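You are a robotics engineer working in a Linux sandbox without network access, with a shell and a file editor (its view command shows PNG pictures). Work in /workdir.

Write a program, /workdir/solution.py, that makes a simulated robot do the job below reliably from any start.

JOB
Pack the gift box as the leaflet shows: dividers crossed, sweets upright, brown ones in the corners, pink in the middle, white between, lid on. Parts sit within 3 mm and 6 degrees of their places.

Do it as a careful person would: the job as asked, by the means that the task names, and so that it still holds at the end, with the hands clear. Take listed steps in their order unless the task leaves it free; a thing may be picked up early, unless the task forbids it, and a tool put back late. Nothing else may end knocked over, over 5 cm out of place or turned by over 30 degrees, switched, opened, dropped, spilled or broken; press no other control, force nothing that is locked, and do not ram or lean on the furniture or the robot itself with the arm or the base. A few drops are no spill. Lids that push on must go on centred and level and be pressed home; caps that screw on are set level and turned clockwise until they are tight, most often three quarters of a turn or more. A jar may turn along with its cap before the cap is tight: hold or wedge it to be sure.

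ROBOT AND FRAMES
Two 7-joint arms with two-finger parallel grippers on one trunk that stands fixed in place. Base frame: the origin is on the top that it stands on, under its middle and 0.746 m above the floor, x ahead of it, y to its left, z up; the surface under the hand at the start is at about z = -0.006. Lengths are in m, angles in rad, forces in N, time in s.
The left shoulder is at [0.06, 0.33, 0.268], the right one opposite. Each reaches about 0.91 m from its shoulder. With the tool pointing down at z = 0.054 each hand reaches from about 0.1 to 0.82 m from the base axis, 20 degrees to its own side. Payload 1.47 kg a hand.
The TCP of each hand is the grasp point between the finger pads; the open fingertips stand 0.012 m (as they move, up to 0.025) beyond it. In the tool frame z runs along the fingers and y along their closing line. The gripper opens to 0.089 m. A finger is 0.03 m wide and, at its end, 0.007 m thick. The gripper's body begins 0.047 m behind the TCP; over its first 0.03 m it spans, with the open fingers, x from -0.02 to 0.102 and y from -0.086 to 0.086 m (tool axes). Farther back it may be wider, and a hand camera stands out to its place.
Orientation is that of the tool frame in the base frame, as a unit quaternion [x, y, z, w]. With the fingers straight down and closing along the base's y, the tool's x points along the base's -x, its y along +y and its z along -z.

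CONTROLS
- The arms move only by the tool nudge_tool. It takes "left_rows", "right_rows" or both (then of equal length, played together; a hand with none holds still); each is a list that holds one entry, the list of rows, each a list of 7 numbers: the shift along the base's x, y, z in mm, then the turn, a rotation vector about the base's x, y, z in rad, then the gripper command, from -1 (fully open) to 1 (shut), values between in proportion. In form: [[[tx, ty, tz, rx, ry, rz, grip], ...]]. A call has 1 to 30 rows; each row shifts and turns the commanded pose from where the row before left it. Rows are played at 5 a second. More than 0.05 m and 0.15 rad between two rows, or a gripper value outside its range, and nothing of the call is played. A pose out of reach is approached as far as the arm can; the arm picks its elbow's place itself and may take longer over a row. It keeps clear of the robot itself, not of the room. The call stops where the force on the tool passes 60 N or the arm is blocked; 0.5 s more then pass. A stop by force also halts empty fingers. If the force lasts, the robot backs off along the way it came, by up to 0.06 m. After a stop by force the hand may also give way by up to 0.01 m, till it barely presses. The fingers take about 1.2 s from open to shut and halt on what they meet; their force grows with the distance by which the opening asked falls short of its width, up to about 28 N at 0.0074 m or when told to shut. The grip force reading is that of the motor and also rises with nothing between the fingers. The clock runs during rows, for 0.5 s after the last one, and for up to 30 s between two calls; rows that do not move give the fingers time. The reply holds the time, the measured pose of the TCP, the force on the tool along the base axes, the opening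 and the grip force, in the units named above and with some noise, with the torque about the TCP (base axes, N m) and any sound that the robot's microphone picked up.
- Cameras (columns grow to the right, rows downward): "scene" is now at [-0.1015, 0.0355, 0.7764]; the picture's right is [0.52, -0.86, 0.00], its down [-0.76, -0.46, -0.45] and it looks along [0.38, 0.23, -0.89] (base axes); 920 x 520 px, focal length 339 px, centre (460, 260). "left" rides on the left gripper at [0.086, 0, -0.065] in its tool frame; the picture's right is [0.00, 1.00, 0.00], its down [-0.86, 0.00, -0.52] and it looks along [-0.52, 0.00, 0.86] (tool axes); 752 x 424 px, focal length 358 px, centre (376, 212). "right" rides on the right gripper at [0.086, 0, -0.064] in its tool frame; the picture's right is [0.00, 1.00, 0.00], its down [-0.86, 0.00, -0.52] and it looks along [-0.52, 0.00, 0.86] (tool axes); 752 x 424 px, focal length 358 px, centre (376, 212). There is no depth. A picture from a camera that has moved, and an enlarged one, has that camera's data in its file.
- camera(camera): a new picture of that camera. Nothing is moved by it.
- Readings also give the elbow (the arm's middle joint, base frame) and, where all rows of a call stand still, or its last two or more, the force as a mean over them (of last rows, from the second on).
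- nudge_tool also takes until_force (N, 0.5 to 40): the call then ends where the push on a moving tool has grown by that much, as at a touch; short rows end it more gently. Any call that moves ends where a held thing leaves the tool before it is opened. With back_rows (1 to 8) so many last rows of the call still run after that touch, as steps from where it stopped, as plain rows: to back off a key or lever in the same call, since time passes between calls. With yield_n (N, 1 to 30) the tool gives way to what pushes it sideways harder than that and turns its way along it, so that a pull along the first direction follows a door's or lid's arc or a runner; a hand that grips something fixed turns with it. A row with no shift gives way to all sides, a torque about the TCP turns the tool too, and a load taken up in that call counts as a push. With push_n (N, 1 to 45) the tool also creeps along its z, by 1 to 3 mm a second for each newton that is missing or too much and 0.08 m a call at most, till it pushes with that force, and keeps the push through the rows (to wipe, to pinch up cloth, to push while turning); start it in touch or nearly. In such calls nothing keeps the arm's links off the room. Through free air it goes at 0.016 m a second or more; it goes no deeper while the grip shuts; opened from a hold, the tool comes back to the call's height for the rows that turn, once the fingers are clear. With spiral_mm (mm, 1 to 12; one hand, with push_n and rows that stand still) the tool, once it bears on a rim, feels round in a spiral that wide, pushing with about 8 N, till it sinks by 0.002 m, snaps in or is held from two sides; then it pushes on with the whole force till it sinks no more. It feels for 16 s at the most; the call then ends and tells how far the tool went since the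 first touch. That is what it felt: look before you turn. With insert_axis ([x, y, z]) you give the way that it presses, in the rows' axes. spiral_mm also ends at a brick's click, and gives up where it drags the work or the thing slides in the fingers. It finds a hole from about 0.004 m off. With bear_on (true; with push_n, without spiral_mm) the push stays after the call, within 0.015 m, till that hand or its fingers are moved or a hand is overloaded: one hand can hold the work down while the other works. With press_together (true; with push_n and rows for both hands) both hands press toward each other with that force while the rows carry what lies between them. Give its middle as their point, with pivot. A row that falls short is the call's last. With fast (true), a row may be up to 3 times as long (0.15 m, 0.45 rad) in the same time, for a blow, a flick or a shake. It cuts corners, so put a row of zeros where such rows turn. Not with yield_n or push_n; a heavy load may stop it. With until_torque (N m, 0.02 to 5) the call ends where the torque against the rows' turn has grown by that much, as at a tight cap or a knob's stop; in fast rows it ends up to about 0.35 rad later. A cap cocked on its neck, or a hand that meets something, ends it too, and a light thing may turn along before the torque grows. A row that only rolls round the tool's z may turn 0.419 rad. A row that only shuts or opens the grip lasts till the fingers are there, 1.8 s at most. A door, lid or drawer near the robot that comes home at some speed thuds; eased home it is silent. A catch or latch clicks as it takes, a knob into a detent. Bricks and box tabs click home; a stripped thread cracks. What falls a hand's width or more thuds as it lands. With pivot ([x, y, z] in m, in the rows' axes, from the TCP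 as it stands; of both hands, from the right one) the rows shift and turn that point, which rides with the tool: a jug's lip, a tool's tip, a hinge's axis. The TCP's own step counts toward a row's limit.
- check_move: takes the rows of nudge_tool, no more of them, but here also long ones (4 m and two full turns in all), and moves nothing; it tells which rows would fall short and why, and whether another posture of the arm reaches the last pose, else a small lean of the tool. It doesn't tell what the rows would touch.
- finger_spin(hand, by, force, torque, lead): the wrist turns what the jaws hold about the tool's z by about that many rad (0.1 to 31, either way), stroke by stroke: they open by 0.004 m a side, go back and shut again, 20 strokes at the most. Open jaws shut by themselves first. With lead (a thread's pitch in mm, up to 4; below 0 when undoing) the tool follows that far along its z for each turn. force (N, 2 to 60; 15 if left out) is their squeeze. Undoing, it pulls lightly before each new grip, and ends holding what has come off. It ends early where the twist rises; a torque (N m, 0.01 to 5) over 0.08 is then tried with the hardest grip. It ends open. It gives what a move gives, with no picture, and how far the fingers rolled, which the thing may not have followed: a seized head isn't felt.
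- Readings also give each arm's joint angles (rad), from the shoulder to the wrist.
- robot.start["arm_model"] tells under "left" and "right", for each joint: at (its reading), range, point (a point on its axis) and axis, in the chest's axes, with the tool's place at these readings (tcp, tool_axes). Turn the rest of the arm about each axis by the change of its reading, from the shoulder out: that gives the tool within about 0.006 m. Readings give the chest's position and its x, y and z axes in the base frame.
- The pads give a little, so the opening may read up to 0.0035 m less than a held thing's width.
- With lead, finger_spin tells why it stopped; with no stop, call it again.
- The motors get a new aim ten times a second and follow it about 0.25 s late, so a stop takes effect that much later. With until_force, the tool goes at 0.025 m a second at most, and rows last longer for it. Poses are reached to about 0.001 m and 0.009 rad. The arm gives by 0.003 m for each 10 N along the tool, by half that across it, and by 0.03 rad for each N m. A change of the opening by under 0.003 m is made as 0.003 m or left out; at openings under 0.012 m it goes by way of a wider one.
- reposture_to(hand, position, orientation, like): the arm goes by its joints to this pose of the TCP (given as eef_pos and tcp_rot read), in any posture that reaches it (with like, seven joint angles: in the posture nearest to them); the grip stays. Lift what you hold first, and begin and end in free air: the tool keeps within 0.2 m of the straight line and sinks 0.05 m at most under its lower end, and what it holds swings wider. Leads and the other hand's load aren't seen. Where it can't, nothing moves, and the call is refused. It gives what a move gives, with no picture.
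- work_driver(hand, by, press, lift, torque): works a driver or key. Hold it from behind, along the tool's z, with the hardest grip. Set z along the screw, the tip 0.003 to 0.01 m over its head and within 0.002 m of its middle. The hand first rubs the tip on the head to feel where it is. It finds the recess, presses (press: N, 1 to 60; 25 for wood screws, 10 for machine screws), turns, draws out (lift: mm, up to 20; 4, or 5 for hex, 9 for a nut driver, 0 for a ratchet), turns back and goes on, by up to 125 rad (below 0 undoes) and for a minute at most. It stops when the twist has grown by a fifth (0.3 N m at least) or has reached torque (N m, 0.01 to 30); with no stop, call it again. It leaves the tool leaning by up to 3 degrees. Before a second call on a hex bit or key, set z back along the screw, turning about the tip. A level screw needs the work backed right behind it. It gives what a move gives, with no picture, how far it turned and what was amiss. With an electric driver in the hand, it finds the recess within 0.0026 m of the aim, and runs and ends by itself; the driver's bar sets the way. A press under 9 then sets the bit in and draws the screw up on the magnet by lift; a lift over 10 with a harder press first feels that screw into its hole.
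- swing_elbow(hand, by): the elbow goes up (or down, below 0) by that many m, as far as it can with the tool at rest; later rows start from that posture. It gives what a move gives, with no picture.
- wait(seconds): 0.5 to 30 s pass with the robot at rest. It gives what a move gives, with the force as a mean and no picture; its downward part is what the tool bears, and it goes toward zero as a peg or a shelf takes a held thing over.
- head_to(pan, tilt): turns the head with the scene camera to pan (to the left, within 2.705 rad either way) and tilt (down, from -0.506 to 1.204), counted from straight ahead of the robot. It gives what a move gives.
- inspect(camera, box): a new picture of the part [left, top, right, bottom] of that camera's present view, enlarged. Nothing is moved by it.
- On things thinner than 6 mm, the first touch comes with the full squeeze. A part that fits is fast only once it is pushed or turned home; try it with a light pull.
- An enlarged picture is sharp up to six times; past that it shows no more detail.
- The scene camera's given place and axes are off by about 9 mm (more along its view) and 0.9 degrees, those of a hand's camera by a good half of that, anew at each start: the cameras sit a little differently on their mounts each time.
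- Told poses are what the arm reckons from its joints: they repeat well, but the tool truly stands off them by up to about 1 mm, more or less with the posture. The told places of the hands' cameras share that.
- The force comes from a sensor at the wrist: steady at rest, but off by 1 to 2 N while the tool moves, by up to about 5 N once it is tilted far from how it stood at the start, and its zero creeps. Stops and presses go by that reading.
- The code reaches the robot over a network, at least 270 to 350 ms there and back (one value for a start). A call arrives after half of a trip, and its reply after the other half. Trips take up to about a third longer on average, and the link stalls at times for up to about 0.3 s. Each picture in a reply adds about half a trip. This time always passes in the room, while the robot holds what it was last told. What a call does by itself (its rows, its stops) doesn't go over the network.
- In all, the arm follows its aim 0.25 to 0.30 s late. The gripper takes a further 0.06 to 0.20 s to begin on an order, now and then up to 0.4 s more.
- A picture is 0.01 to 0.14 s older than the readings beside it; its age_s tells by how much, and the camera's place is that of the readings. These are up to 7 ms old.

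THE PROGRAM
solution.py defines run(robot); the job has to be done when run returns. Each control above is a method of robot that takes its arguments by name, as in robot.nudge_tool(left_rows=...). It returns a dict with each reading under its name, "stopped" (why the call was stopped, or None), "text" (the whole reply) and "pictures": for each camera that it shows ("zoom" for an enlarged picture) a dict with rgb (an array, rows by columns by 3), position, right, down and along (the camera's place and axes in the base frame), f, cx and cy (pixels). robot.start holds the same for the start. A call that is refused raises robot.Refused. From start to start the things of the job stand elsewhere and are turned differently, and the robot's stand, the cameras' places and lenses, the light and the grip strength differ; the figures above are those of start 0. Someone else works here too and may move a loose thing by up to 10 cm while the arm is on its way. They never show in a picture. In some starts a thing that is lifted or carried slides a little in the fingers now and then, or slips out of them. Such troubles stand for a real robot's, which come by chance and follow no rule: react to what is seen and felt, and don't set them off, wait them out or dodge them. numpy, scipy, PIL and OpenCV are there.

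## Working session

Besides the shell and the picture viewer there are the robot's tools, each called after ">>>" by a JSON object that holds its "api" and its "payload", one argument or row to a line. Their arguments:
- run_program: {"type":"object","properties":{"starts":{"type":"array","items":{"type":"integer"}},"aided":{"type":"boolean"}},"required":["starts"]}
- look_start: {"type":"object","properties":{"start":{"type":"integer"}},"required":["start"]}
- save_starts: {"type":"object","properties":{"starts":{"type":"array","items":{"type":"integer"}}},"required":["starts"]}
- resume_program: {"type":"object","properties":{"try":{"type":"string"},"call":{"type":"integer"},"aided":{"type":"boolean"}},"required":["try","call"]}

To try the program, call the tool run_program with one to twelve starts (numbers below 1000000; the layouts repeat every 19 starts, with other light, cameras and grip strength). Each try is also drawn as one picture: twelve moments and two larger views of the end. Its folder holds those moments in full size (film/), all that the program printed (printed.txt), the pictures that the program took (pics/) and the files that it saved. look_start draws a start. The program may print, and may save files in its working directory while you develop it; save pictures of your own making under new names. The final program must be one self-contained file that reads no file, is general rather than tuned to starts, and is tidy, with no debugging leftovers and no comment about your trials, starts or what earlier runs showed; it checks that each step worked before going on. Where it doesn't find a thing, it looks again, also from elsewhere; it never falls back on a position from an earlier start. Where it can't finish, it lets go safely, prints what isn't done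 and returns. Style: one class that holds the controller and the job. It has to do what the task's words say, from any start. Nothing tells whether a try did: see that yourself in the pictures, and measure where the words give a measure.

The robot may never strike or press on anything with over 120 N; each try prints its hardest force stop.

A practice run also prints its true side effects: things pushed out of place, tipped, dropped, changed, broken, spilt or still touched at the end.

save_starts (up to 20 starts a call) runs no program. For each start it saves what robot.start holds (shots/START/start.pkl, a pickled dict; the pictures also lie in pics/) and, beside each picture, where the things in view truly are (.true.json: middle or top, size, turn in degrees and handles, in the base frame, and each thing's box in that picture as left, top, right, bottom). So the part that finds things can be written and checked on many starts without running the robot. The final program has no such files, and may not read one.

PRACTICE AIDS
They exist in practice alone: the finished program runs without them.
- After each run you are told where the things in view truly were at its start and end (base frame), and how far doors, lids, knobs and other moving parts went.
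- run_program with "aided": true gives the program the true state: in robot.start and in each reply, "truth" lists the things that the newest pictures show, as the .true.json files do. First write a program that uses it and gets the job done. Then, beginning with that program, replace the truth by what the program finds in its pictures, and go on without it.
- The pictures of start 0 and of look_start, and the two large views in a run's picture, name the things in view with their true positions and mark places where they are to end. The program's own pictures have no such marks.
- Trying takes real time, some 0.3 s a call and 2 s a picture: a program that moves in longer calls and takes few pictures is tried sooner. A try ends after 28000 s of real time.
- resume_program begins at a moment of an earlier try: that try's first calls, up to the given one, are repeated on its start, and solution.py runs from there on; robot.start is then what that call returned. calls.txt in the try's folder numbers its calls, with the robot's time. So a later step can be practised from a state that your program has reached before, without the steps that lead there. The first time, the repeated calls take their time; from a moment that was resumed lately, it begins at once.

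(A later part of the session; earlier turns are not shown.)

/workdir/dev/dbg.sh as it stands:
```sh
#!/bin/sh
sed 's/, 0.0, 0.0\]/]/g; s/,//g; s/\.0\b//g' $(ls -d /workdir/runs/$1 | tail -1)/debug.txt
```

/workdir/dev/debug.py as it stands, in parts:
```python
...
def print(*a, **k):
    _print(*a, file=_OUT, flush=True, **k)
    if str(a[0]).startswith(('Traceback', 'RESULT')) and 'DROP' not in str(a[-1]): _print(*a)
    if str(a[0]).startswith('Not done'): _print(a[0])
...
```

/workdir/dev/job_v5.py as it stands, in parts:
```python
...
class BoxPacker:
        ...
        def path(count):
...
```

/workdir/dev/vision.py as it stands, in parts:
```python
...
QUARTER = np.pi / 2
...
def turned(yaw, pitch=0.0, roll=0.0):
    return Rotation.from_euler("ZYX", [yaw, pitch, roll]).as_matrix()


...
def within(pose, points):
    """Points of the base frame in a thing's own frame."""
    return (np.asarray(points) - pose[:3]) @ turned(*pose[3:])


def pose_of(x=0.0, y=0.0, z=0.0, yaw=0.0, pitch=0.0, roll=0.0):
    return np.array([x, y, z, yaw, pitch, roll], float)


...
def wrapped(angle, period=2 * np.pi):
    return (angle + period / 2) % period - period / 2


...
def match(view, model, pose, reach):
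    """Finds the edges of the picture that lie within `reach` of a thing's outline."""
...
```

```bash
cd /workdir; cat > dev/acc.py <<'E'
import sys,glob,pickle,re,numpy as np
sys.path.insert(0,'dev')
from vision import *
rows=[]
for pat in sys.argv[1:]:
  for d in sorted(glob.glob('runs/'+pat)):
    L=pickle.load(open(d+'/log.pkl','rb')); cur=None
    for l in open(d+'/debug.txt'):
        m=re.match(r'   look (\d+) .* (\w+)$',l)
        if m and m.group(2)!='enlarged': cur=L[int(m.group(1))]
        m=re.match(r'  OFFSET (\w+) \((.*), (.*)\) \[(.*?)\]',l)
        if m and cur['truth'] and 'inf' not in m.group(4):
            cell=np.array([int(m.group(2)),int(m.group(3))]); off=np.array(m.group(4).split(),float)
            b=[t for t in cur['truth'] if t['name']=='gift box'][0]
            bp=pose_of(*b['centre'],cur['box'][3]+wrapped(np.radians(b['yaw'])-cur['box'][3],QUARTER))
            if abs(bp[3]-cur['box'][3])<.012: bp[3]=cur['box'][3]
            e=[within(bp,t['centre'])[:2]*1000-48*cell for t in cur['truth'] if 'sweet' in t['name'] and 'tray' not in t['name']]
            e=min(e,key=np.linalg.norm,default=np.array([99,99]))
            if np.linalg.norm(e)<12: rows.append((m.group(1),abs(cell).sum(),off,e,(turned(bp[3]-cur['hand'][3])@np.r_[off-e,0])[:2],(turned(bp[3]-cur['hand'][3])@np.r_[e,0])[:2]))
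for w in ('pack_sweet','draw_to_middle','check_sweets'):
    for k in range(3):
        R=[r for r in rows if r[0]==w and r[1]==k]
        if R:
            D=np.array([r[4] for r in R]); E=np.array([np.linalg.norm(r[3]) for r in R]); H=np.array([r[5] for r in R])
            print(w,k,len(R),'meas-true (hand axes) mean',D.mean(0).round(2),'sd',D.std(0).round(2),'max',np.linalg.norm(D,axis=1).max().round(1),'| true mean',H.mean(0).round(2),'rms',np.sqrt((E**2).mean()).round(2),'top',np.sort(E)[-4:].round(1))
E
python dev/acc.py '073_*' '072_*' '064_*'; for x in 209:270 210:532 242:80; do echo == $x; dev/dbg.sh 082_start${x%:*} | grep -v "look \|TRUTH" | grep -B5 -A0 "call ${x#*:} the fingers" | cut -c1-130; done
```

```text
pack_sweet 0 8 meas-true (hand axes) mean [ 0.49 -0.04] sd [0.55 0.48] max 1.3 | true mean [ 0.19 -0.21] rms 1.27 top [1.4 1.4 1.4 2. ]
pack_sweet 1 32 meas-true (hand axes) mean [0.24 0.01] sd [0.57 0.51] max 1.9 | true mean [0.8  0.08] rms 1.65 top [2.3 2.4 3.  4.7]
pack_sweet 2 31 meas-true (hand axes) mean [ 0.07 -0.15] sd [0.68 0.52] max 1.8 | true mean [0.51 0.07] rms 1.5 top [2.3 2.5 2.6 3. ]
draw_to_middle 0 5 meas-true (hand axes) mean [0.59 0.12] sd [0.54 0.23] max 1.1 | true mean [-0.05 -0.77] rms 1.41 top [1.  1.4 1.4 2. ]
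draw_to_middle 1 19 meas-true (hand axes) mean [ 0.2  -0.18] sd [0.46 0.51] max 1.3 | true mean [0.38 0.42] rms 2.05 top [2.4 2.9 3.  5.2]
draw_to_middle 2 24 meas-true (hand axes) mean [ 0.24 -0.12] sd [0.67 0.5 ] max 1.6 | true mean [0.1 0.3] rms 1.6 top [2.2 2.5 2.6 3. ]
check_sweets 0 14 meas-true (hand axes) mean [0.11 0.08] sd [0.69 0.42] max 1.4 | true mean [-0.01 -0.12] rms 1.0 top [1.4 1.4 1.4 1.4]
check_sweets 1 40 meas-true (hand axes) mean [0.24 0.04] sd [0.73 0.52] max 1.9 | true mean [ 0.08 -0.01] rms 1.3 top [2.1 2.1 2.3 2.9]
check_sweets 2 28 meas-true (hand axes) mean [-0.25  0.04] sd [0.61 0.53] max 1.4 | true mean [0.28 0.23] rms 1.1 top [1.5 1.6 1.8 2. ]
== 209:270
  plan right [273.7 8.3 14.7 0] [-0 0 -11.5 0] [48 0 20.6 0]
  plan right [271.8 -9.5 14.7 0] [-0 0 -11.5 0] [48 0 20.6 0]
>> take [] call 266 t 564.5
    settle [-0.1 -0.3 0.2 -0 0.3 -0.3] jaw 43.9/0
   touch call 270 [0.2 0.4 23] [0.1 0.6 0.9] [-0.11 -0.02 0]
RESULT trouble pack_sweet [(1 0)] call 270 the fingers met something
== 210:532
>> draw_to_middle [(-1 -1)] call 526 t 1008.5
    fit measure_box BOX [364.7 44.6 -3.2 -4.1] d [0.1 0 0.1 0] 0.73
  OFFSET draw_to_middle (-1 -1) [1.8 0. ] hand [ 1.2 -1.2]
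    settle [0.4 -0.4 -0.2 -0.1 0.2 0.1] jaw 31.9/0
   touch call 532 [0.1 -0 1] [-0.6 -0.2 -0.4] [0.02 -0.12 0.02]
RESULT trouble pack_sweet [(-1 -1)] call 532 the fingers met something
== 242:80
  plan left [176.8 152 9.9 102.5] [0 0 -7 0] [-24 0 15 90]
  plan left [164.6 157.6 9.9 102.9] [0 0 -7 0] [-24 0 15 90]
>> take [0] call 76 t 172.2
    settle [-0.4 0.2 0 0 -0.2 0.1] jaw 20/0
   touch call 80 [0.3 0.1 23.6] [-0.1 -0.3 0.2] [0.07 -0.01 0.01]
RESULT trouble pack_divider [1] call 80 the fingers met something
```

```bash
cd /workdir && sed -n '262,272p' runs/082_start209/calls.txt; sed -n '73,82p' runs/082_start242/calls.txt; cat > solution.py <<'E'
def run(robot):
    r = robot.camera(camera='left')
    print(robot.start['left_eef_pos'], [t['centre'] for t in r['truth'] if 'divider' in t['name']])
    robot.head_to(pan=2.7, tilt=-.5)
E
```

```text
262 562.2 s nudge_tool
263 562.5 s camera
264 563.1 s check_move
265 564.5 s nudge_tool
266 564.9 s camera
267 567.0 s nudge_tool
268 568.5 s nudge_tool
269 569.9 s nudge_tool
270 572.0 s nudge_tool
271 574.0 s nudge_tool
272 576.1 s nudge_tool
73 169.3 s camera
74 170.6 s check_move
75 172.2 s nudge_tool
76 172.6 s camera
77 175.4 s nudge_tool
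78 179.4 s nudge_tool
79 183.2 s nudge_tool
80 186.8 s nudge_tool
81 188.9 s nudge_tool
82 191.0 s nudge_tool
```

>>> {"api": "resume_program", "payload": {
  "try": "082_start242",
  "call": 77,
  "aided": true
}}

```text
start 242: the program ran to its end; ended at 179 s after 2 calls; force stops 0; side effects: none; picture: runs/083_start242/film.png
truly, at the start (base frame, m): 
truly, at the end (base frame, m): gold divider middle [0.164, 0.158, 0.01], turned -77.0 degrees; gold divider middle [0.252, 0.178, 0.01], turned -77.0 degrees; gold divider middle [0.296, 0.188, 0.01], turned -77.0 degrees; gift box lid middle [0.302, 0.385, 0.013], turned 142.0 degrees; slotted board middle [0.23, 0.173, 0.0], turned -77.0 degrees
[0.1648, 0.158, 0.0526] [[0.164, 0.158, 0.01], [0.363, -0.011, 0.008], [0.252, 0.178, 0.01], [0.296, 0.188, 0.01]]
```

```bash
cd /workdir && for x in 082_start209:270 082_start212:225 073_start20:308 073_start28:256; do echo == $x; dev/dbg.sh ${x%:*} | grep "plan\|RESULT\|examined" | grep -B1 -A4 "call ${x#*:} the fingers" | cut -c1-90; done; sed -n '219,226p' runs/082_start212/calls.txt; cat > solution.py <<'E'
def run(robot):
    r = robot.camera(camera='right')
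    print(robot.start['right_eef_pos'], [t['centre'] for t in r['truth'] if 'coco' in t['name']])
    robot.head_to(pan=2.7, tilt=-.5)
E
```

```text
== 082_start209:270
  plan right [271.8 -9.5 14.7 0] [-0 0 -11.5 0] [48 0 20.6 0]
RESULT trouble pack_sweet [(1 0)] call 270 the fingers met something
  examined None None
  examined ('white' [246.1 -149 14.7 0] 0.72 7) None
  plan right [246.1 -149 14.7 0] [-0 0 -11.5 0] [48 0 20.6 0]
  plan right [245.7 -150.2 14.7 0] [-0 0 -11.5 0] [48 0 20.6 0]
== 082_start212:225
  plan right [458.3 -244.3 20.2 120] [-0 0 -11.5 180] [0 48 20.6 90]
RESULT trouble pack_sweet [(0 1)] call 225 the fingers closed on nothing
  examined None None
  examined ('white' [394.6 -233.1 20.1 0] 0.64 8) None
  plan right [394.6 -233.1 20.1 150] [-0 0 -11.5 180] [0 48 20.6 90]
  plan right [395 -233.5 20.1 150] [-0 0 -11.5 180] [0 48 20.6 90]
== 073_start20:308
  plan right [247.8 -248.3 15.9 150] [-0 0 -11.5 180] [-48 0 20.6 180]
RESULT trouble pack_sweet [(-1 0)] call 308 the fingers closed on nothing
  examined None ('stra' [0.363 0.048 0.015] 0)
  examined ('white' [325.4 -227.9 17.6 0] 0.65 3) ('coco' [0.324 -0.227 0.015] 0)
  plan right [325.4 -227.9 17.6 150] [-0 0 -11.5 180] [-48 0 20.6 180]
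  plan right [325.2 -228 17.6 150] [-0 0 -11.5 180] [-48 0 20.6 180]
== 073_start28:256
  plan right [356.9 -233 14.2 120] [-0 0 -11.5 180] [0 48 20.6 90]
RESULT trouble pack_sweet [(0 1)] call 256 the fingers closed on nothing
  examined None ('stra' [0.306 0.02 0.013] 0)
  examined ('white' [328.3 -287.7 14.1 0] 0.64 4) ('coco' [0.328 -0.288 0.013] 0)
  plan right [328.3 -287.7 14.1 150] [-0 0 -11.5 180] [0 48 20.6 90]
  plan right [328 -287.6 14.1 150] [-0 0 -11.5 180] [0 48 20.6 90]
219 471.6 s nudge_tool
220 472.0 s camera
221 474.0 s nudge_tool
222 475.5 s nudge_tool
223 477.0 s nudge_tool
224 481.2 s nudge_tool
225 483.1 s nudge_tool
226 484.9 s nudge_tool
```

```bash
cd /workdir && cat dev/build.sh && wc -l dev/vision.py dev/job.py dev/debug.py && sed -n 1,420p dev/vision.py
```

```text
#!/bin/sh
# build.sh [extra files...]: vision + job + extras -> solution.py
cd /workdir && cat dev/vision.py dev/job.py "$@" > solution.py && python -m py_compile solution.py && rm -rf __pycache__ && wc -l solution.py
  738 dev/vision.py
  897 dev/job.py
  101 dev/debug.py
 1736 total
"""Packs the gift box: crossed dividers, nine sweets by colour, then the lid.

A thing's pose is [x, y, z, yaw, pitch, roll] in the base frame. Things are found by
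matching templates in top views and measured by fitting their outlines to edges.
"""
from collections import Counter
from functools import cache
from itertools import product
from types import SimpleNamespace

import cv2
import numpy as np
from numpy.lib.stride_tricks import sliding_window_view
from scipy.ndimage import gaussian_filter1d
from scipy.optimize import least_squares
from scipy.spatial.transform import Rotation

MM = 0.001
QUARTER = np.pi / 2

# The box and the lid are measured from the middle of their foot.
BOX_OUTER, BOX_INNER, BOX_TOP, BOX_FLOOR = 75 * MM, 71.8 * MM, 39.5 * MM, 4 * MM
CELL = 48 * MM
LID_HALF, LID_TOP, RIBBON_HALF, BOW_WIDTH = 79 * MM, 20.5 * MM, 9 * MM, 37.6 * MM
# A divider is measured from its middle, a sweet from the middle of its ball.
DIVIDER_HALF = np.array([71, 1, 11]) * MM
DIVIDER_IN_RACK = 17 * MM
BALL, CUP_RIM, CUP_FOOT = 14.6 * MM, 16 * MM, 11.3 * MM
RIM_BELOW, FOOT_BELOW = 1.8 * MM, 16.6 * MM
TRAY_FLOOR = 4.3 * MM


# ---------------------------------------------------------------- geometry

def turned(yaw, pitch=0.0, roll=0.0):
    return Rotation.from_euler("ZYX", [yaw, pitch, roll]).as_matrix()


def placed(pose, points):
    """Points of a thing's own frame in the base frame."""
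    return pose[:3] + np.asarray(points) @ turned(*pose[3:]).T


def within(pose, points):
    """Points of the base frame in a thing's own frame."""
    return (np.asarray(points) - pose[:3]) @ turned(*pose[3:])


def pose_of(x=0.0, y=0.0, z=0.0, yaw=0.0, pitch=0.0, roll=0.0):
    return np.array([x, y, z, yaw, pitch, roll], float)


def joined(*poses):
    """The last pose in the frame that the first is given in; each is given in the one before."""
    place, turn = np.zeros(3), np.eye(3)
    for pose in poses:
        place, turn = place + turn @ pose[:3], turn @ turned(*pose[3:])
    return np.r_[place, Rotation.from_matrix(turn).as_euler("ZYX")]


def inverse(pose):
    return np.r_[within(pose, np.zeros(3)), Rotation.from_matrix(turned(*pose[3:]).T).as_euler("ZYX")]


def raised(pose, by):
    return pose + pose_of(z=by)


def wrapped(angle, period=2 * np.pi):
    return (angle + period / 2) % period - period / 2


def unit(vectors):
    return vectors / (np.linalg.norm(vectors, axis=-1, keepdims=True) + 1e-12)


def apart(a, b):
    return float(np.hypot(a[0] - b[0], a[1] - b[1]))


def project(view, points, lens=None):
    """Pixels of points. A lens holds the camera's shift, turn and focal length error."""
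    lens = view.lens if lens is None else lens
    local = ((points - view.origin) @ view.axes - lens[:3]) @ cv2.Rodrigues(lens[3:6])[0]
    depth = np.maximum(local[..., 2:], 1e-3)
    return local[..., :2] / depth * view.focal * (1 + lens[6]) + view.centre


def eye(view):
    return view.origin + view.axes @ view.lens[:3]


def seen_from(pose, view):
    """The same view, with its camera given in a pose's frame."""
    moved = {"origin": within(pose, view.origin), "axes": turned(*pose[3:]).T @ view.axes}
    return SimpleNamespace(**{**vars(view), **moved})


def in_sight(view, pixels):
    """Which pixels lie within the picture and are not hidden by the fingers."""
    column, row = np.moveaxis(pixels.round().clip(0, np.array(view.clear.shape[::-1]) - 1).astype(int), -1, 0)
    return view.clear[row, column] > 0


def hide_fingers(view, hand, opening):
    """Marks what the fingers of the hand that carries the camera hide."""
    shortfall = np.interp(opening / MM, [30, 45, 60, 89], [0, 1.5, 4, 13])
    for way, (half, thickness, start) in product((-1, 1), ((16.5, 8, 1), (11, 16, 8), (12, 22, 32))):
        corners = product((-half, half), way * (opening / MM / 2 + np.array([-0.5, thickness])),
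                          shortfall + np.array([start, 65]))
        pixels = project(view, placed(hand, np.array(list(corners)) * MM))
        cv2.fillConvexPoly(view.clear, cv2.convexHull(pixels.round().astype(np.int32)), 0)


# ---------------------------------------------------------------- colours

def make_view(picture, lens):
    """A picture with its camera, balanced so that the bright greys come out as 1."""
    rgb = np.asarray(picture["rgb"], np.float32)
    some = rgb[::4, ::4].reshape(-1, 3) + 1
    some = some[some.sum(1) >= np.percentile(some.sum(1), 40)]
    some = some[some.min(1) >= np.median(some.min(1))]
    axes = np.array([picture["right"], picture["down"], picture["along"]], float).T
    return SimpleNamespace(
        rgb=rgb / np.median(some, axis=0), lens=lens, focal=picture["f"],
        clear=np.pad(np.ones(np.array(rgb.shape[:2]) - 4, np.uint8), 2),
        origin=np.array(picture["position"], float),
        axes=Rotation.from_matrix(axes).as_matrix(),
        centre=np.array([picture["cx"], picture["cy"]]) - 0.5)


def balanced_like(wide, close):
    """An enlarged view, in the colours that the same things have in the whole view."""
    corner = (wide.centre - close.centre * wide.focal / close.focal).round().clip(0).astype(int)
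    height, width = (np.array(close.clear.shape) * wide.focal / close.focal).astype(int)
    close.rgb *= wide.rgb[corner[1]:, corner[0]:][:height, :width].mean((0, 1)) / close.rgb.mean((0, 1))
    return close


def sample(image, pixels):
    pixels = pixels.astype(np.float32)
    return cv2.remap(image, pixels[..., 0], pixels[..., 1], cv2.INTER_LINEAR,
                     borderMode=cv2.BORDER_REPLICATE)


def ramp(value, zero, one):
    return np.clip((value - zero) / (one - zero), 0, 1)


def lightness(rgb):
    return (rgb[..., 0] + rgb[..., 1]) / 2


def yellowness(rgb):
    return 1.5 * rgb[..., 1] - rgb[..., 2] - 0.5 * rgb[..., 0]


def navy(rgb):
    light = lightness(rgb)
    return ramp((rgb[..., 2] - light) / (rgb[..., 2] + 0.05), 0.08, 0.25) * ramp(light, 0.75, 0.55)


def gold(rgb):
    return ramp(yellowness(rgb) / (np.minimum(rgb[..., 1], 0.8) + 0.08), 0.13, 0.25)


def pink(rgb):
    red = (rgb[..., 0] - rgb[..., 1]) / (rgb[..., 0] + 0.3)
    return ramp(red, 0.17, 0.27) * ramp(rgb[..., 2] / (rgb[..., 1] + 0.01), 0.85, 1.0)


def brown(rgb):
    red, green, blue = np.moveaxis(np.log(rgb + 0.03), -1, 0)
    reddish = ramp(red + 0.4 * blue - 1.4 * green, 0.03, 0.11)
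    return reddish * ramp(rgb[..., 1], 0.5, 0.4) * (1 - navy(rgb)) * (1 - pink(rgb))


def redness(rgb):
    red, green, blue = np.moveaxis(np.log(rgb + 0.03), -1, 0)
    return np.minimum(red - green, red + 0.4 * blue - 1.4 * green)


def white(rgb):
    return ramp(rgb.max(-1) / (rgb.min(-1) + 0.01), 1.45, 1.2) * ramp(rgb[..., 1], 0.3, 0.55)


def flecked(rgb):
    """Where a picture shows the sprinkles of a ball, and not plain faces or the pleats of a cup."""
    corners = cv2.cornerMinEigenVal(cv2.GaussianBlur(np.log(lightness(rgb) + 0.4), (0, 0), 0.8), 5)
    return cv2.medianBlur((255 * ramp(np.sqrt(corners.clip(0)), 0.007, 0.013)).astype(np.uint8), 13) / 255


# ---------------------------------------------------------------- outlines
# An outline holds, for each sample: the point, the way along the edge and the way out.

def edge(start, end, outward, count):
    start, end = np.asarray(start, float), np.asarray(end, float)
    points = np.linspace(start, end, count)
    return np.stack(np.broadcast_arrays(points, unit(end - start), np.asarray(outward, float)), 1)


def seen_edge(start, end, body, viewer, count):
    """An edge whose way out leads, as the viewer sees it, away from the point `body`."""
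    start, end = np.asarray(start, float), np.asarray(end, float)
    across = unit(np.cross(end - start, start - viewer))
    return edge(start, end, across * np.sign(across @ (start - body)), count)


def on_four_sides(side_outline, viewer):
    turns = [turned(k * QUARTER) for k in range(4)]
    return np.concatenate([part @ turn.T for turn in turns for part in side_outline(viewer @ turn)])


def box_outline(viewer):
    def line(half, z, way):
        return edge([half, -0.93 * half, z], [half, 0.93 * half, z], [way, 0, 0], 28)

    def side(viewer):
        return [line(BOX_OUTER, 0 if viewer[0] > BOX_OUTER else BOX_TOP, 1),
                line(BOX_INNER, BOX_TOP - 1.2 * MM if viewer[0] > BOX_INNER else BOX_FLOOR, -1)]
    return on_four_sides(side, viewer)


def lid_outline(viewer):
    def side(viewer):
        z = 0.5 * MM if viewer[0] > LID_HALF else LID_TOP
        for way in (-1, 1):
            yield edge([LID_HALF, way * 13 * MM, z], [LID_HALF, way * 75 * MM, z], [1, 0, 0], 14)
            yield edge([30 * MM, way * RIBBON_HALF, LID_TOP], [75 * MM, way * RIBBON_HALF, LID_TOP],
                       [0, -way, 0], 8)
    return on_four_sides(side, viewer)


def divider_outline(viewer):
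    """The edges between a face that looks at the viewer and one that looks away, and the top corners."""
    parts = []
    for along, count in ((0, 30), (1, 3), (2, 6)):
        first, second = [axis for axis in range(3) if axis != along]
        for a, b in ((-1, -1), (-1, 1), (1, -1), (1, 1)):
            facing = a * viewer[first] > DIVIDER_HALF[first], b * viewer[second] > DIVIDER_HALF[second]
            if facing[0] != facing[1] or (along == 1 and facing[1]):
                ends = np.zeros((2, 3))
                ends[:, first], ends[:, second] = a, b
                ends[:, along] = np.array([-1, 1]) * (1 - 2.2 / count)
                parts.append(seen_edge(*(ends * DIVIDER_HALF), np.zeros(3), viewer, count))
    return np.concatenate(parts)


def round_outline(viewer, points_for):
    """The outline of a sweet, whose points follow from the normals that graze its ball."""
    sight = unit(viewer)
    first = unit(np.cross(sight, [0.31, 0.95, 0.02]))
    angles = np.linspace(0, 2 * np.pi, 60, endpoint=False)[:, None]
    outward = np.cos(angles) * first + np.sin(angles) * np.cross(sight, first)
    grazing = unit(outward + sight * BALL / np.linalg.norm(viewer))
    return np.stack([points_for(grazing, unit(grazing * [1, 1, 0])), np.cross(sight, outward), outward], 1)


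def hull_outline(viewer, ball=BALL, rings=((CUP_RIM, RIM_BELOW), (CUP_FOOT, FOOT_BELOW))):
    """The hull of a sweet's ball and the rings of its paper cup."""
    def points_for(grazing, level):
        options = np.array([ball * grazing] + [radius * level - [0, 0, below] for radius, below in rings])
        return options[(options * grazing).sum(2).argmax(0), np.arange(len(level))]
    return round_outline(viewer, points_for)


def ball_outline(viewer):
    """What the paper cup leaves to be seen of a sweet's ball."""
    def points_for(grazing, level):
        covered = BALL * grazing[:, 2:] < -RIM_BELOW
        return np.where(covered, BALL * level - [0, 0, RIM_BELOW], BALL * grazing)
    return round_outline(viewer, points_for)


def finger_outline(opening):
    """The fingertips, from the middle of their ends, with the camera toward -x."""
    parts = []
    for way in (-1, 1):
        scale, pad = np.array([1, way, 1]) * MM, [0, way * opening / 2, 0]
        for start, end, outward in (([-15.4, 2.9, 2.6], [-15.4, 5.7, 2.6], [-1, 0, 0]),
                                    ([-15.4, 7, 4.5], [-15.4, 7, 14], [0, way, 0]),
                                    ([-11, -0.45, 3.2], [11, -0.45, 3.2], [0, -way, 0])):
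            parts.append(edge(start * scale + pad, end * scale + pad, outward, 10))
    return np.concatenate(parts)


# A contrast rates how much each place along a line across the outline looks like its edge.

def navy_contrast(slope, inner):
    cool = ramp(inner[..., 0] / (inner[..., 2] + 0.02), 1.35, 1.1) * ramp(lightness(inner), 0.75, 0.55)
    return (2 * slope[..., 0] - 1.2 * slope[..., 2]) * cool


def gold_contrast(slope, inner):
    return -2.5 * yellowness(slope) * ramp(gold(inner), 0.0, 0.3)


def black_contrast(slope, inner):
    return lightness(slope) * ramp(lightness(inner), 0.55, 0.35)


def brown_contrast(slope, inner):
    return np.maximum(slope @ [-4, 0, 4], slope @ [-3.2, 8, -3.2]) * ramp(brown(inner), 0.0, 0.5)


def white_contrast(slope, inner):
    return np.maximum(-lightness(slope), 0.5 * lightness(slope)) * ramp(lightness(inner), 0.25, 0.45)


def pink_contrast(slope, inner):
    return (2 * slope[..., 1] - 1.5 * slope[..., 0] - 0.5 * slope[..., 2]) * 1.5 * ramp(pink(inner), 0.0, 0.3)


BOX = SimpleNamespace(outline=box_outline, contrast=navy_contrast)
LID = SimpleNamespace(outline=lid_outline, contrast=navy_contrast)
DIVIDER = SimpleNamespace(outline=divider_outline, contrast=gold_contrast)
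SWEETS = {"brown": SimpleNamespace(outline=hull_outline, contrast=brown_contrast, colour=brown, distinct=0.15),
          "white": SimpleNamespace(outline=ball_outline, contrast=white_contrast, colour=white, distinct=0.15),
          "pink": SimpleNamespace(outline=ball_outline, contrast=pink_contrast, colour=pink, distinct=0.9)}


# ---------------------------------------------------------------- fitting

def match(view, model, pose, reach):
    """Finds the edges of the picture that lie within `reach` of a thing's outline."""
    local = model.outline(within(pose, eye(view)))
    pixels, ahead, beyond = (project(view, placed(pose, local[:, 0] + step * MM))
                             for step in (0, local[:, 1], local[:, 2]))
    along = unit(ahead - pixels)
    normal = along[:, ::-1] * [-1, 1]
    normal *= np.sign(((beyond - pixels) * normal).sum(1))[:, None]
    scale = view.focal / np.linalg.norm(pose[:3] - eye(view))
    span = max(2.0, reach * scale)
    steps = np.arange(-np.ceil(span) - 3, np.ceil(span) + 3.1, 0.5)
    lines = pixels[:, None] + steps[:, None] * normal[:, None]
    profile = np.mean([sample(view.rgb, lines + k * along[:, None]) for k in (-1.5, -0.5, 0.5, 1.5)], 0)
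    slope = gaussian_filter1d(profile, 1.8, axis=1, order=1) * 2
    inner = np.roll(gaussian_filter1d(profile, 1.5, axis=1), 4, axis=1)
    strength = model.contrast(slope, inner)
    peaks = (strength >= np.roll(strength, 1, 1)) & (strength > np.roll(strength, -1, 1))
    nearness = (abs(steps) <= span) * (1 - 0.5 * (steps / span) ** 2)
    rated = strength * peaks * nearness * in_sight(view, lines)
    best = rated.argmax(1).clip(1, len(steps) - 2)
    before, top, after = (strength[np.arange(len(best)), best + k] for k in (-1, 0, 1))
    offset = steps[best] + 0.25 * (before - after) / np.minimum(before - 2 * top + after, -1e-9)
    found = rated.max(1) > 0.015
    return SimpleNamespace(
        view=view, points=local[found, 0], normal=normal[found], offset=offset[found], span=span,
        pixels=(pixels + offset[:, None] * normal)[found], scale=scale,
        shown=int(in_sight(view, pixels).sum()), total=len(local))


def misses(edges, pose, lens=None):
    """How far the matched edges lie from the outline, in units of their usual scatter."""
    pixels = project(edges.view, placed(pose, edges.points), lens)
    return ((pixels - edges.pixels) * edges.normal).sum(1) / (edges.span / 4)


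def solve(residuals, guess, prior, spread, robust=True):
    """Robust least squares, drawn toward the prior. A spread of zero holds a value fixed."""
    free = spread > 0

    def full(steps):
        values = prior.copy()
        values[free] += steps * spread[free]
        return values

    def terms(steps):
        errors = residuals(full(steps))
        return np.r_[np.sign(errors) * np.sqrt(np.log1p(errors ** 2)) if robust else errors, steps]
    start = (guess - prior)[free] / spread[free]
    return full(least_squares(terms, start, max_nfev=12, ftol=1e-4).x)


def fit(views, model, prior, spread, reach=6 * MM):
    """The pose that fits the views best, and the share of the outline that bears it out."""
    prior, spread = np.array(prior, float), np.array(spread, float)
    pose = prior
    for share in (1, 0.6, 0.3, 0.15, 0.1):
        matches = [match(view, model, pose, max(reach * share, 1.2 * MM)) for view in views]
        pose = solve(lambda p: np.concatenate([misses(m, p) for m in matches]), pose, prior, spread)
    return pose, min(support(view, model, pose) for view in views)


def best_fit(view, model, guesses, spread, reach):
    return max((fit([view], model, guess, spread, reach) for guess in guesses), key=lambda result: result[1])


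def support(view, model, pose):
    edges = match(view, model, pose, 1.2 * MM)
    close = abs(edges.offset) < max(1.0, 0.8 * MM * edges.scale)
    return close.sum() / max(edges.shown, 0.6 * edges.total)


def fit_lens(views, box, fingers, opening):
    """A hand camera's errors, the box's pose and whether the views agree. The last shows the fingers."""
    jaws = SimpleNamespace(outline=lambda viewer: finger_outline(opening), contrast=black_contrast)
    prior = np.r_[np.zeros(7), box]
    spread = np.r_[[5 * MM] * 3, [0.012] * 3, 0.015, 0.02, 0.02, 0.02, 0.1, 0, 0]
    values = prior
    poses = [fit([view], BOX, box, [0.01, 0.01, 0.01, 0.03, 0.01, 0.01])[0] for view in views]
    shifts = np.array(list(product((-10, -5, 0, 5, 10), (-10, -5, 0, 5, 10), (-10, 0, 10)))) * MM
    guesses = [fingers + pose_of(*shift) for shift in shifts @ views[-1].axes.T]
    tips, _ = best_fit(views[-1], jaws, guesses, [10 * MM] * 3 + [0.012, 0, 0], 4 * MM)
    for reach in (1.2 * MM, 1.2 * MM, 0.6 * MM):
        matches = [match(view, BOX, pose, reach) for view, pose in zip(views, poses)]
        held = match(views[-1], jaws, tips, reach)
        values = solve(lambda v: np.concatenate([misses(m, v[7:], v[:7]) for m in matches]
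                                                + [misses(held, fingers, v[:7])]),
                       values, prior, spread, robust=values is not prior)
        poses, tips = [values[7:]] * len(views), fingers
        for view in views:
            view.lens = values[:7]
    agreed = all(support(view, BOX, values[7:]) > 0.5 for view in views) and support(views[-1], jaws, fingers) > 0.8
    return values[:7], values[7:], agreed


# ---------------------------------------------------------------- searching

def top_view(view, area, z, step):
```

```bash
cd /workdir && sed -n 420,740p dev/vision.py
```

```text
def top_view(view, area, z, step):
    """The picture laid onto the level plane at height z, and where it covers that."""
    xs, ys = (np.arange(area[k] - area[2], area[k] + area[2], step) for k in (0, 1))
    points = np.stack(np.broadcast_arrays(xs[:, None], ys[None, :], z), -1)
    pixels = project(view, points)
    blur = 0.4 * step * view.focal / np.linalg.norm(eye(view) - [area[0], area[1], z])
    rgb = sample(cv2.GaussianBlur(view.rgb, (0, 0), max(blur, 0.5)), pixels)
    return SimpleNamespace(rgb=rgb, covered=in_sight(view, pixels), points=points)


def summits(score, count, radius, least):
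    """Indices of the highest places of a map that lie at least `radius` cells apart."""
    score = score.astype(np.float32)
    for _ in range(count):
        row, column = np.unravel_index(score.argmax(), score.shape)
        if score[row, column] < least:
            return
        yield row, column
        cv2.circle(score, (int(column), int(row)), int(radius), -1.0, -1)


def scan(view, area, z, colour, template, yaws, count, step=2 * MM):
    """Poses where a template, given as weighted regions, best matches a colour's map."""
    top = top_view(view, area, z, step)
    image = (colour(top.rgb) * top.covered).astype(np.float32)
    ticks = np.arange(-round(0.13 / step), round(0.13 / step) + 1) * step
    scores = []
    for yaw in yaws:
        x = np.cos(yaw) * ticks[:, None] + np.sin(yaw) * ticks[None, :]
        y = np.cos(yaw) * ticks[None, :] - np.sin(yaw) * ticks[:, None]
        kernel = sum(weight * region / region.sum() for weight, region in template(abs(x) / MM, abs(y) / MM))
        scores.append(cv2.filter2D(image, -1, kernel.astype(np.float32), borderType=cv2.BORDER_CONSTANT))
    best = np.argmax(scores, axis=0)
    return [np.r_[top.points[at], yaws[best[at]], 0, 0]
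            for at in summits(np.max(scores, axis=0), count, 0.028 / step, 0.15)]


def box_template(x, y):
    ring = np.maximum(x, y)
    return ((1, (ring > 70) & (ring < 75)), (-0.6, (ring > 77) & (ring < 86)), (-0.8, ring < 50))


def lid_template(x, y):
    ring, cross = np.maximum(x, y), np.minimum(x, y)
    return ((1, (ring < 78) & (cross > 11)), (-0.5, (ring > 81) & (ring < 91)), (-0.7, (ring < 78) & (cross < 8)))


def divider_template(x, y):
    return ((1, (x < 70) & (y < 1.5)), (-0.8, (x < 70) & (y > 5) & (y < 9)), (-0.4, (x > 74) & (x < 88) & (y < 4)))


TABLE_AREA = (0.3, 0.12, 0.6)
LEVEL = [0.02, 0.02, 0.008, 0.2, 0, 0]
SLIDING = [0.02, 0.02, 0, 0.2, 0, 0]


def find_square(view, area, table, model):
    """The pose of the box or the lid in the area (x, y, half width), or None."""
    template, height = (box_template, BOX_TOP) if model is BOX else (lid_template, LID_TOP)
    yaws = np.arange(0, QUARTER, np.radians(5))
    for z in (table, table - 12 * MM, table + 12 * MM):
        for guess in scan(view, area, z + height, navy, template, yaws, 3):
            pose, _ = fit([view], model, np.r_[guess[:2], z, guess[3:]], LEVEL, 10 * MM)
            pose, share = fit([view], model, pose, LEVEL, 3 * MM)
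            if share > 0.45:
                return pose
    return None


def find_fallen_lid(view, area, table):
    """The pose of the lid where it may lie on or lean against something, or None."""
    yaws, tilts = np.arange(0, QUARTER, np.radians(5)), ((0, 0), (0.25, 0), (-0.25, 0), (0, 0.25), (0, -0.25))
    guesses = [joined(top, pose_of(0, 0, 0, 0, *tilt), pose_of(z=-LID_TOP)) for z in (0.025, 0.04, 0.057)
               for top in scan(view, area, table + z, navy, lid_template, yaws, 2) for tilt in tilts]
    spread = [0.02, 0.02, 0.01, 0.2, 0.15, 0.15]
    pose, share = best_fit(view, LID, guesses, spread, 10 * MM) if guesses else (None, 0)
    return fit([view], LID, pose, spread, 2 * MM)[0] if share > 0.45 else None


def slid_to_gold(view, pose):
    """A divider's pose, slid along its length until its top edge covers the most gold."""
    ticks = np.arange(-151, 152) * MM
    pixels = project(view, placed(pose, np.outer(ticks, [1, 0, 0]) + [0, 0, DIVIDER_HALF[2] - 0.5 * MM]))
    rgb = sample(view.rgb, pixels[None])[0]
    votes = (2 * ramp(gold(rgb), 0, 0.6) - 1) * (in_sight(view, pixels) & (lightness(rgb) > 0.3))
    sums = np.convolve(votes, np.ones(143), "valid")
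    return joined(pose, pose_of(np.median(ticks[71:-71][sums > sums.max() - 0.5])))


def slid_to_corners(view, pose, reach):
    """A divider's pose, slid along its length until the gold drops off most at its corners."""
    shifts = np.arange(-reach, reach, 0.1 * MM)
    score = 0
    for end, level in product((-1, 1), (-1, 1)):
        corners = DIVIDER_HALF * [end, 0, level * 0.97] + np.outer(shifts, [1, 0, 0])
        pixels = project(view, placed(pose, [corners + [way * end * 0.5 * MM, 0, 0] for way in (-1, 1)]))
        inside, outside = yellowness(sample(view.rgb, pixels)).clip(0)
        score += np.sqrt((inside - outside).clip(0.01)) * in_sight(view, pixels[1, len(shifts) // 2])
    return joined(pose, pose_of(shifts[np.argmax(gaussian_filter1d(score, 3) - abs(shifts))]))


def find_dividers(view, area, z, spread):
    """The poses of the dividers that stand in the area with their middle at about z."""
    found = []
    yaws = np.arange(0, np.pi, np.radians(2))
    for guess in scan(view, area, z + 8 * MM, gold, divider_template, yaws, 10, 1.5 * MM):
        guess[2] = z
        guess[[0, 1, 3]] = fit([view], DIVIDER, guess, SLIDING, 8 * MM)[0][[0, 1, 3]]
        pose, _ = fit([view], DIVIDER, slid_to_gold(view, guess), spread, 4 * MM)
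        pose, share = fit([view], DIVIDER, slid_to_corners(view, pose, 5 * MM), spread, 1.2 * MM)
        beside = [[x, y, -DIVIDER_HALF[2]] for x in np.linspace(-0.06, 0.06, 13) for y in (-0.025, 0.025)]
        if share > 0.6 and navy(sample(view.rgb, project(view, placed(pose, [beside])))).mean() < 0.25:
            found.append((share, pose))
    kept = []
    for share, pose in sorted(found, key=lambda item: -item[0]):
        if all(abs(within(other, pose[:3])[1]) > 0.012 or apart(other, pose) > 0.12 for other in kept):
            kept.append(pose)
    return kept


def notch_depth(view, pose):
    """How plainly a divider's top edge is broken where the slots belong."""
    def colours(xs):
        points = [[[way * x * MM, 0, DIVIDER_HALF[2] - down * MM] for x in xs for down in (0, 0.5, 1)]
                  for way in (-1, 1)]
        return np.log(sample(view.rgb, project(view, placed(pose, points))).mean(1) + 0.05)
    plain = colours((16, 18, 30, 32))
    return max(np.linalg.norm(colours((x - 0.7, x, x + 0.7)) - plain, axis=1).mean() for x in (22.5, 24, 25.5))


def sweet_kind(view, pose):
    """'pink', 'white' or 'brown' by the colour of the ball's cap, or None."""
    cap = unit(unit(within(pose, eye(view))) + [0, 0, 0.6])
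    grid = np.mgrid[-1:1:5j, -1:1:5j, -1:1:5j].reshape(3, -1).T
    rgb = sample(view.rgb, project(view, placed(pose, BALL * unit(cap + 0.4 * grid)))[None])[0]
    plain = (1 - gold(rgb)) * (1 - navy(rgb)) * (1 - pink(rgb))
    shares = {"pink": pink(rgb).mean(),
              "white": (plain * (lightness(rgb) > 0.5)).mean(),
              "brown": (plain * brown(rgb) * (rgb[:, 0] > 1.08 * rgb[:, 1])).mean()}
    kind = max(shares, key=shares.get)
    return kind if shares[kind] > 0.5 else None


def find_sweets(view, area, z, count=14):
    """(kind, pose, support) of the upright sweets in the area with their middle at about z."""
    step = 1.5 * MM
    top = top_view(view, area, z, step)
    image = cv2.GaussianBlur(np.log(top.rgb + 0.15), (0, 0), 0.7)
    slopes = np.gradient(image, axis=(0, 1))
    score = np.zeros(image.shape[:2], np.float32)
    angles = np.linspace(0, 2 * np.pi, 20, endpoint=False)
    for cos, sin in zip(np.cos(angles), np.sin(angles)):
        across = np.linalg.norm(cos * slopes[0] + sin * slopes[1], axis=2)
        along = np.linalg.norm(cos * slopes[1] - sin * slopes[0], axis=2)
        rim = ramp(across - 1.5 * along, 0.02, 0.15) * top.covered
        score += np.max([np.roll(rim, (-round(r * cos), -round(r * sin)), (0, 1))
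                         for r in np.array([14.5, 16, 17.5, 19]) * MM / step], axis=0) / len(angles)
    found = []
    for at in summits(score, count, 0.025 / step, 0.5):
        guess = np.r_[top.points[at], 0, 0, 0]
        kind = sweet_kind(view, guess)
        if kind is None:
            continue
        pose, share = fit([view], SWEETS[kind], guess, [0.01, 0.01, 0.001, 0, 0, 0], 4 * MM)
        if share > 0.5:
            found.append(SimpleNamespace(kind=kind, pose=pose, share=share))
    return sorted(found, key=lambda sweet: -sweet.share)


def slid_to_brown(view, pose):
    """A brown sweet's pose, slid level until the brown ends at its outline, and how plainly it does."""
    viewer = eye(view) - pose[:3]
    points, _, outward = np.moveaxis(hull_outline(viewer, BALL + 0.5 * MM, [(CUP_RIM, RIM_BELOW)]), 1, 0)
    image = redness(cv2.GaussianBlur(view.rgb, (0, 0), 0.7))
    usual = np.median(sample(image, project(view, pose[:3] + np.multiply.outer((0.3, 0.5, 0.7), points))))
    blur = 0.5 * MM * view.focal / np.linalg.norm(viewer)
    image = cv2.GaussianBlur(ramp(image, usual - 0.15, usual - 0.03), (0, 0), blur)
    unhidden = unit(outward[:, :2]) @ unit(viewer[:2]) < 0.7
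    shifts = np.mgrid[-9:9.1:0.25, -9:9.1:0.25, :1].reshape(3, -1).T * MM
    inside, outside = (sample(image, project(view, pose[:3] + shifts[:, None] + (points + by * outward)[unhidden]))
                       for by in (-MM, MM))
    scores = (inside - outside).mean(1)
    return pose + pose_of(*shifts[scores.argmax()]), scores.max()


# ---------------------------------------------------------------- sweets that may have fallen

GRAIN = 1.5 * MM
# The ways a sweet may lie, with its axis spread evenly from straight up to straight down.
LIES = [pose_of(yaw=wrapped(2.4 * k), pitch=np.arccos(up)) for k, up in enumerate(np.linspace(1, -1, 300))]
AXES = np.array([placed(lie, [0, 0, 1]) for lie in LIES])
# A sweet does not stay half tipped unless it leans on something.
LIE_ODDS = np.array([0.04 if lie[4] < 0.26 else -0.12 * (lie[4] < 1.19) for lie in LIES])


@cache
def sweet_drawings():
    """Where a sweet that is seen from above shows its ball and where its cup, for each lie."""
    def rings(*sizes):
        return [[radius * np.cos(a), radius * np.sin(a), z] for radius, z in sizes for a in np.arange(0, 6.3, 0.2)]

    parts = [rings(*((BALL * np.cos(a), BALL * np.sin(a)) for a in np.arange(-0.1, 1.6, 0.2))),
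             rings((CUP_RIM, -RIM_BELOW), (CUP_FOOT, -FOOT_BELOW))]
    drawings = []
    for lie in LIES:
        image = np.zeros((145, 145, 2), np.float32)
        for part in (1, 0) if lie[4] < QUARTER else (0, 1):
            points = placed(lie, parts[part])
            pixels = 72 + 5 * points[:, 1::-1] / GRAIN / (1 - points[:, 2:] / 0.16)
            cv2.fillConvexPoly(image, cv2.convexHull(pixels.round().astype(np.int32)), (1 - part, part))
        drawings.append(cv2.resize(image, (29, 29), interpolation=cv2.INTER_AREA))
    return np.reshape(drawings, (len(LIES), -1, 2)).T.copy()


def likeness(view, centres):
    """How well an enlarged view bears out a sweet, for each kind, centre and lie."""
    middle = centres.mean(0)
    sight = eye(view) - middle
    facing = pose_of(*middle, np.arctan2(sight[1], sight[0]), np.arccos(unit(sight)[2]))
    grid = np.stack(np.mgrid[-137.5:138, -137.5:138, :1], -1)[:, :, 0]
    pixels = project(view, placed(facing, grid * GRAIN / 4))
    rgb = sample(cv2.GaussianBlur(view.rgb, (0, 0), 1.0), pixels)
    rough, rgb = flecked(rgb), cv2.blur(rgb, (3, 3))

    def rated(fitting, drawings):
        votes = cv2.resize((2 * fitting - 1) * in_sight(view, pixels), (69, 69), interpolation=cv2.INTER_AREA)
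        return sliding_window_view(votes.astype(np.float32), (29, 29)).reshape(41 * 41, -1) @ drawings

    balls, cups = sweet_drawings()
    scores = np.array([rated(model.colour(rgb) * (rough + model.distinct * (1 - rough)), balls)
                       for model in SWEETS.values()])
    scores += rated(brown(rgb) * (1 - 0.4 * rough), cups)
    local = within(facing, centres)
    shifts = (local[:, :2] / (1 - local[:, 2:] / np.linalg.norm(sight)) / GRAIN).round().clip(-20, 20)
    lies = (AXES @ turned(*facing[3:]) @ AXES.T).argmax(1)
    return scores[:, :, lies][:, (shifts.astype(int) + 20) @ [41, 1]] / (balls + cups)[:, 0].sum()


def recognise(views, spot):
    """The kind and the pose of the sweet that the first of some enlarged views shows at a spot, or None."""
    steps = np.mgrid[-12:13:1.5, -12:13:1.5, -8:27:1.5].reshape(3, -1).T * MM
    for _ in range(2):
        ray = eye(views[0]) - spot[:3]
        centres = spot[:3] + steps * [1, 1, 0] + steps[:, 2:] * ray / ray[2]
        scores = np.mean([likeness(view, centres) for view in views], axis=0) + LIE_ODDS
        kind, centre, lie = np.unravel_index(scores.argmax(), scores.shape)
        if abs(steps[centre, :2]).max() < 10 * MM:
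            break
        spot = spot + pose_of(*steps[centre, :2])
    sweet = SimpleNamespace(kind=list(SWEETS)[kind], pose=LIES[lie] + pose_of(*centres[centre]),
                            upright=LIES[lie][4] < 0.75, share=scores.max())
    if sweet.upright:
        sweet.pose, _ = fit(views, SWEETS[sweet.kind], pose_of(*centres[centre]), [3 * MM] * 3 + [0] * 3, 3 * MM)
    return sweet if sweet.share > 0.2 else None


def sweet_spots(view, area, z):
    """Where in the area there seem to be sweets, upright or not."""
    spots = [sweet.pose for sweet in find_sweets(view, area, z, 24)]
    top = top_view(view, area, z, 2 * MM)
    colour = ((brown(top.rgb) + pink(top.rgb)) * top.covered).astype(np.float32)
    blobs = cv2.GaussianBlur(colour, (0, 0), 3.5) - 0.7 * cv2.GaussianBlur(colour, (0, 0), 12)
    others = [pose_of(*top.points[at]) for at in summits(blobs, 16, 12, 0.35)]
    return spots + [other for other in others if all(apart(other, spot) > 0.025 for spot in spots)]


# ---------------------------------------------------------------- dividers that have fallen

CORNERS = np.array(list(product((-1, 1), repeat=3)))


def blot(image, view, pose, half):
    """Clears the part of a view's map that a block covers."""
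    pixels = project(view, placed(pose, CORNERS * half))
    cv2.fillConvexPoly(image, cv2.convexHull(pixels.round().astype(np.int32)), 0)


def covered_votes(views, maps, poses):
    """For each of many poses, the sum of the votes that a divider would cover in the views."""
    turns = Rotation.from_euler("ZYX", poses[:, 3:]).as_matrix()
    face = np.mgrid[-1:1:17j, :1, -0.95:0.95:5j].reshape(3, -1).T * DIVIDER_HALF
    points, sums = poses[:, None, :3] + face @ turns.transpose(0, 2, 1), []
    for view, votes in zip(views, maps):
        sight = np.einsum("ni,nij->nj", eye(view) - poses[:, :3], turns)
        size = abs(sight) @ [0, 1, 0.2] / np.linalg.norm(sight, axis=1) ** 3
        sums.append(size * sample(votes, project(view, points)).mean(1))
    return np.sum(sums, axis=0)


def most_golden_pose(views, maps, points):
    """The divider's pose that covers the most votes, bred from lines through pairs of golden points."""
    random = np.random.default_rng(0)
    first, second = random.choice(points, (2, 3000))
    way = unit(second - first)
    poses = np.c_[(first + second) / 2, np.arctan2(way[:, 1], way[:, 0]), -np.arcsin(way[:, 2]),
                  random.uniform(-QUARTER, QUARTER, len(way))]
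    for scatter in np.geomspace(1, 0.05, 24):
        best = poses[np.argsort(-covered_votes(views, maps, poses))[:40]]
        steps = random.normal(size=(40, 40, 6)) * [0.008, 0.008, 0.008, 0.1, 0.15, 0.8] * scatter
        poses = np.r_[best, (best + steps * random.uniform(0, 1, (40, 40, 1))).reshape(-1, 6)]
    return poses[0]


def any_dividers(views, area, table, known):
    """The poses of the dividers in an area, however they lie, but for some known ones."""
    maps = [((2 * gold(view.rgb) - 1) * view.clear).astype(np.float32) for view in views]
    points = np.mgrid[-1:1:100j, -1:1:100j, 0:1:30j].reshape(3, -1).T * [area[2], area[2], 0.08] + [*area[:2], table]
    for _ in range(6):
        for view, votes in zip(views, maps):
            for pose in known:
                blot(votes, view, pose, DIVIDER_HALF + 1.5 * MM)
            pixels = project(view, points)
            points = points[in_sight(SimpleNamespace(clear=votes), pixels)]
        if len(points) < 30:
            return
        pose = most_golden_pose(views, [cv2.GaussianBlur(votes, (0, 0), 2) for votes in maps], points)
        pose, share = fit(views, DIVIDER, pose, [5 * MM] * 3 + [0.05, 0.1, 0.3], 3 * MM)
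        known = [pose]
        yield pose, share
```

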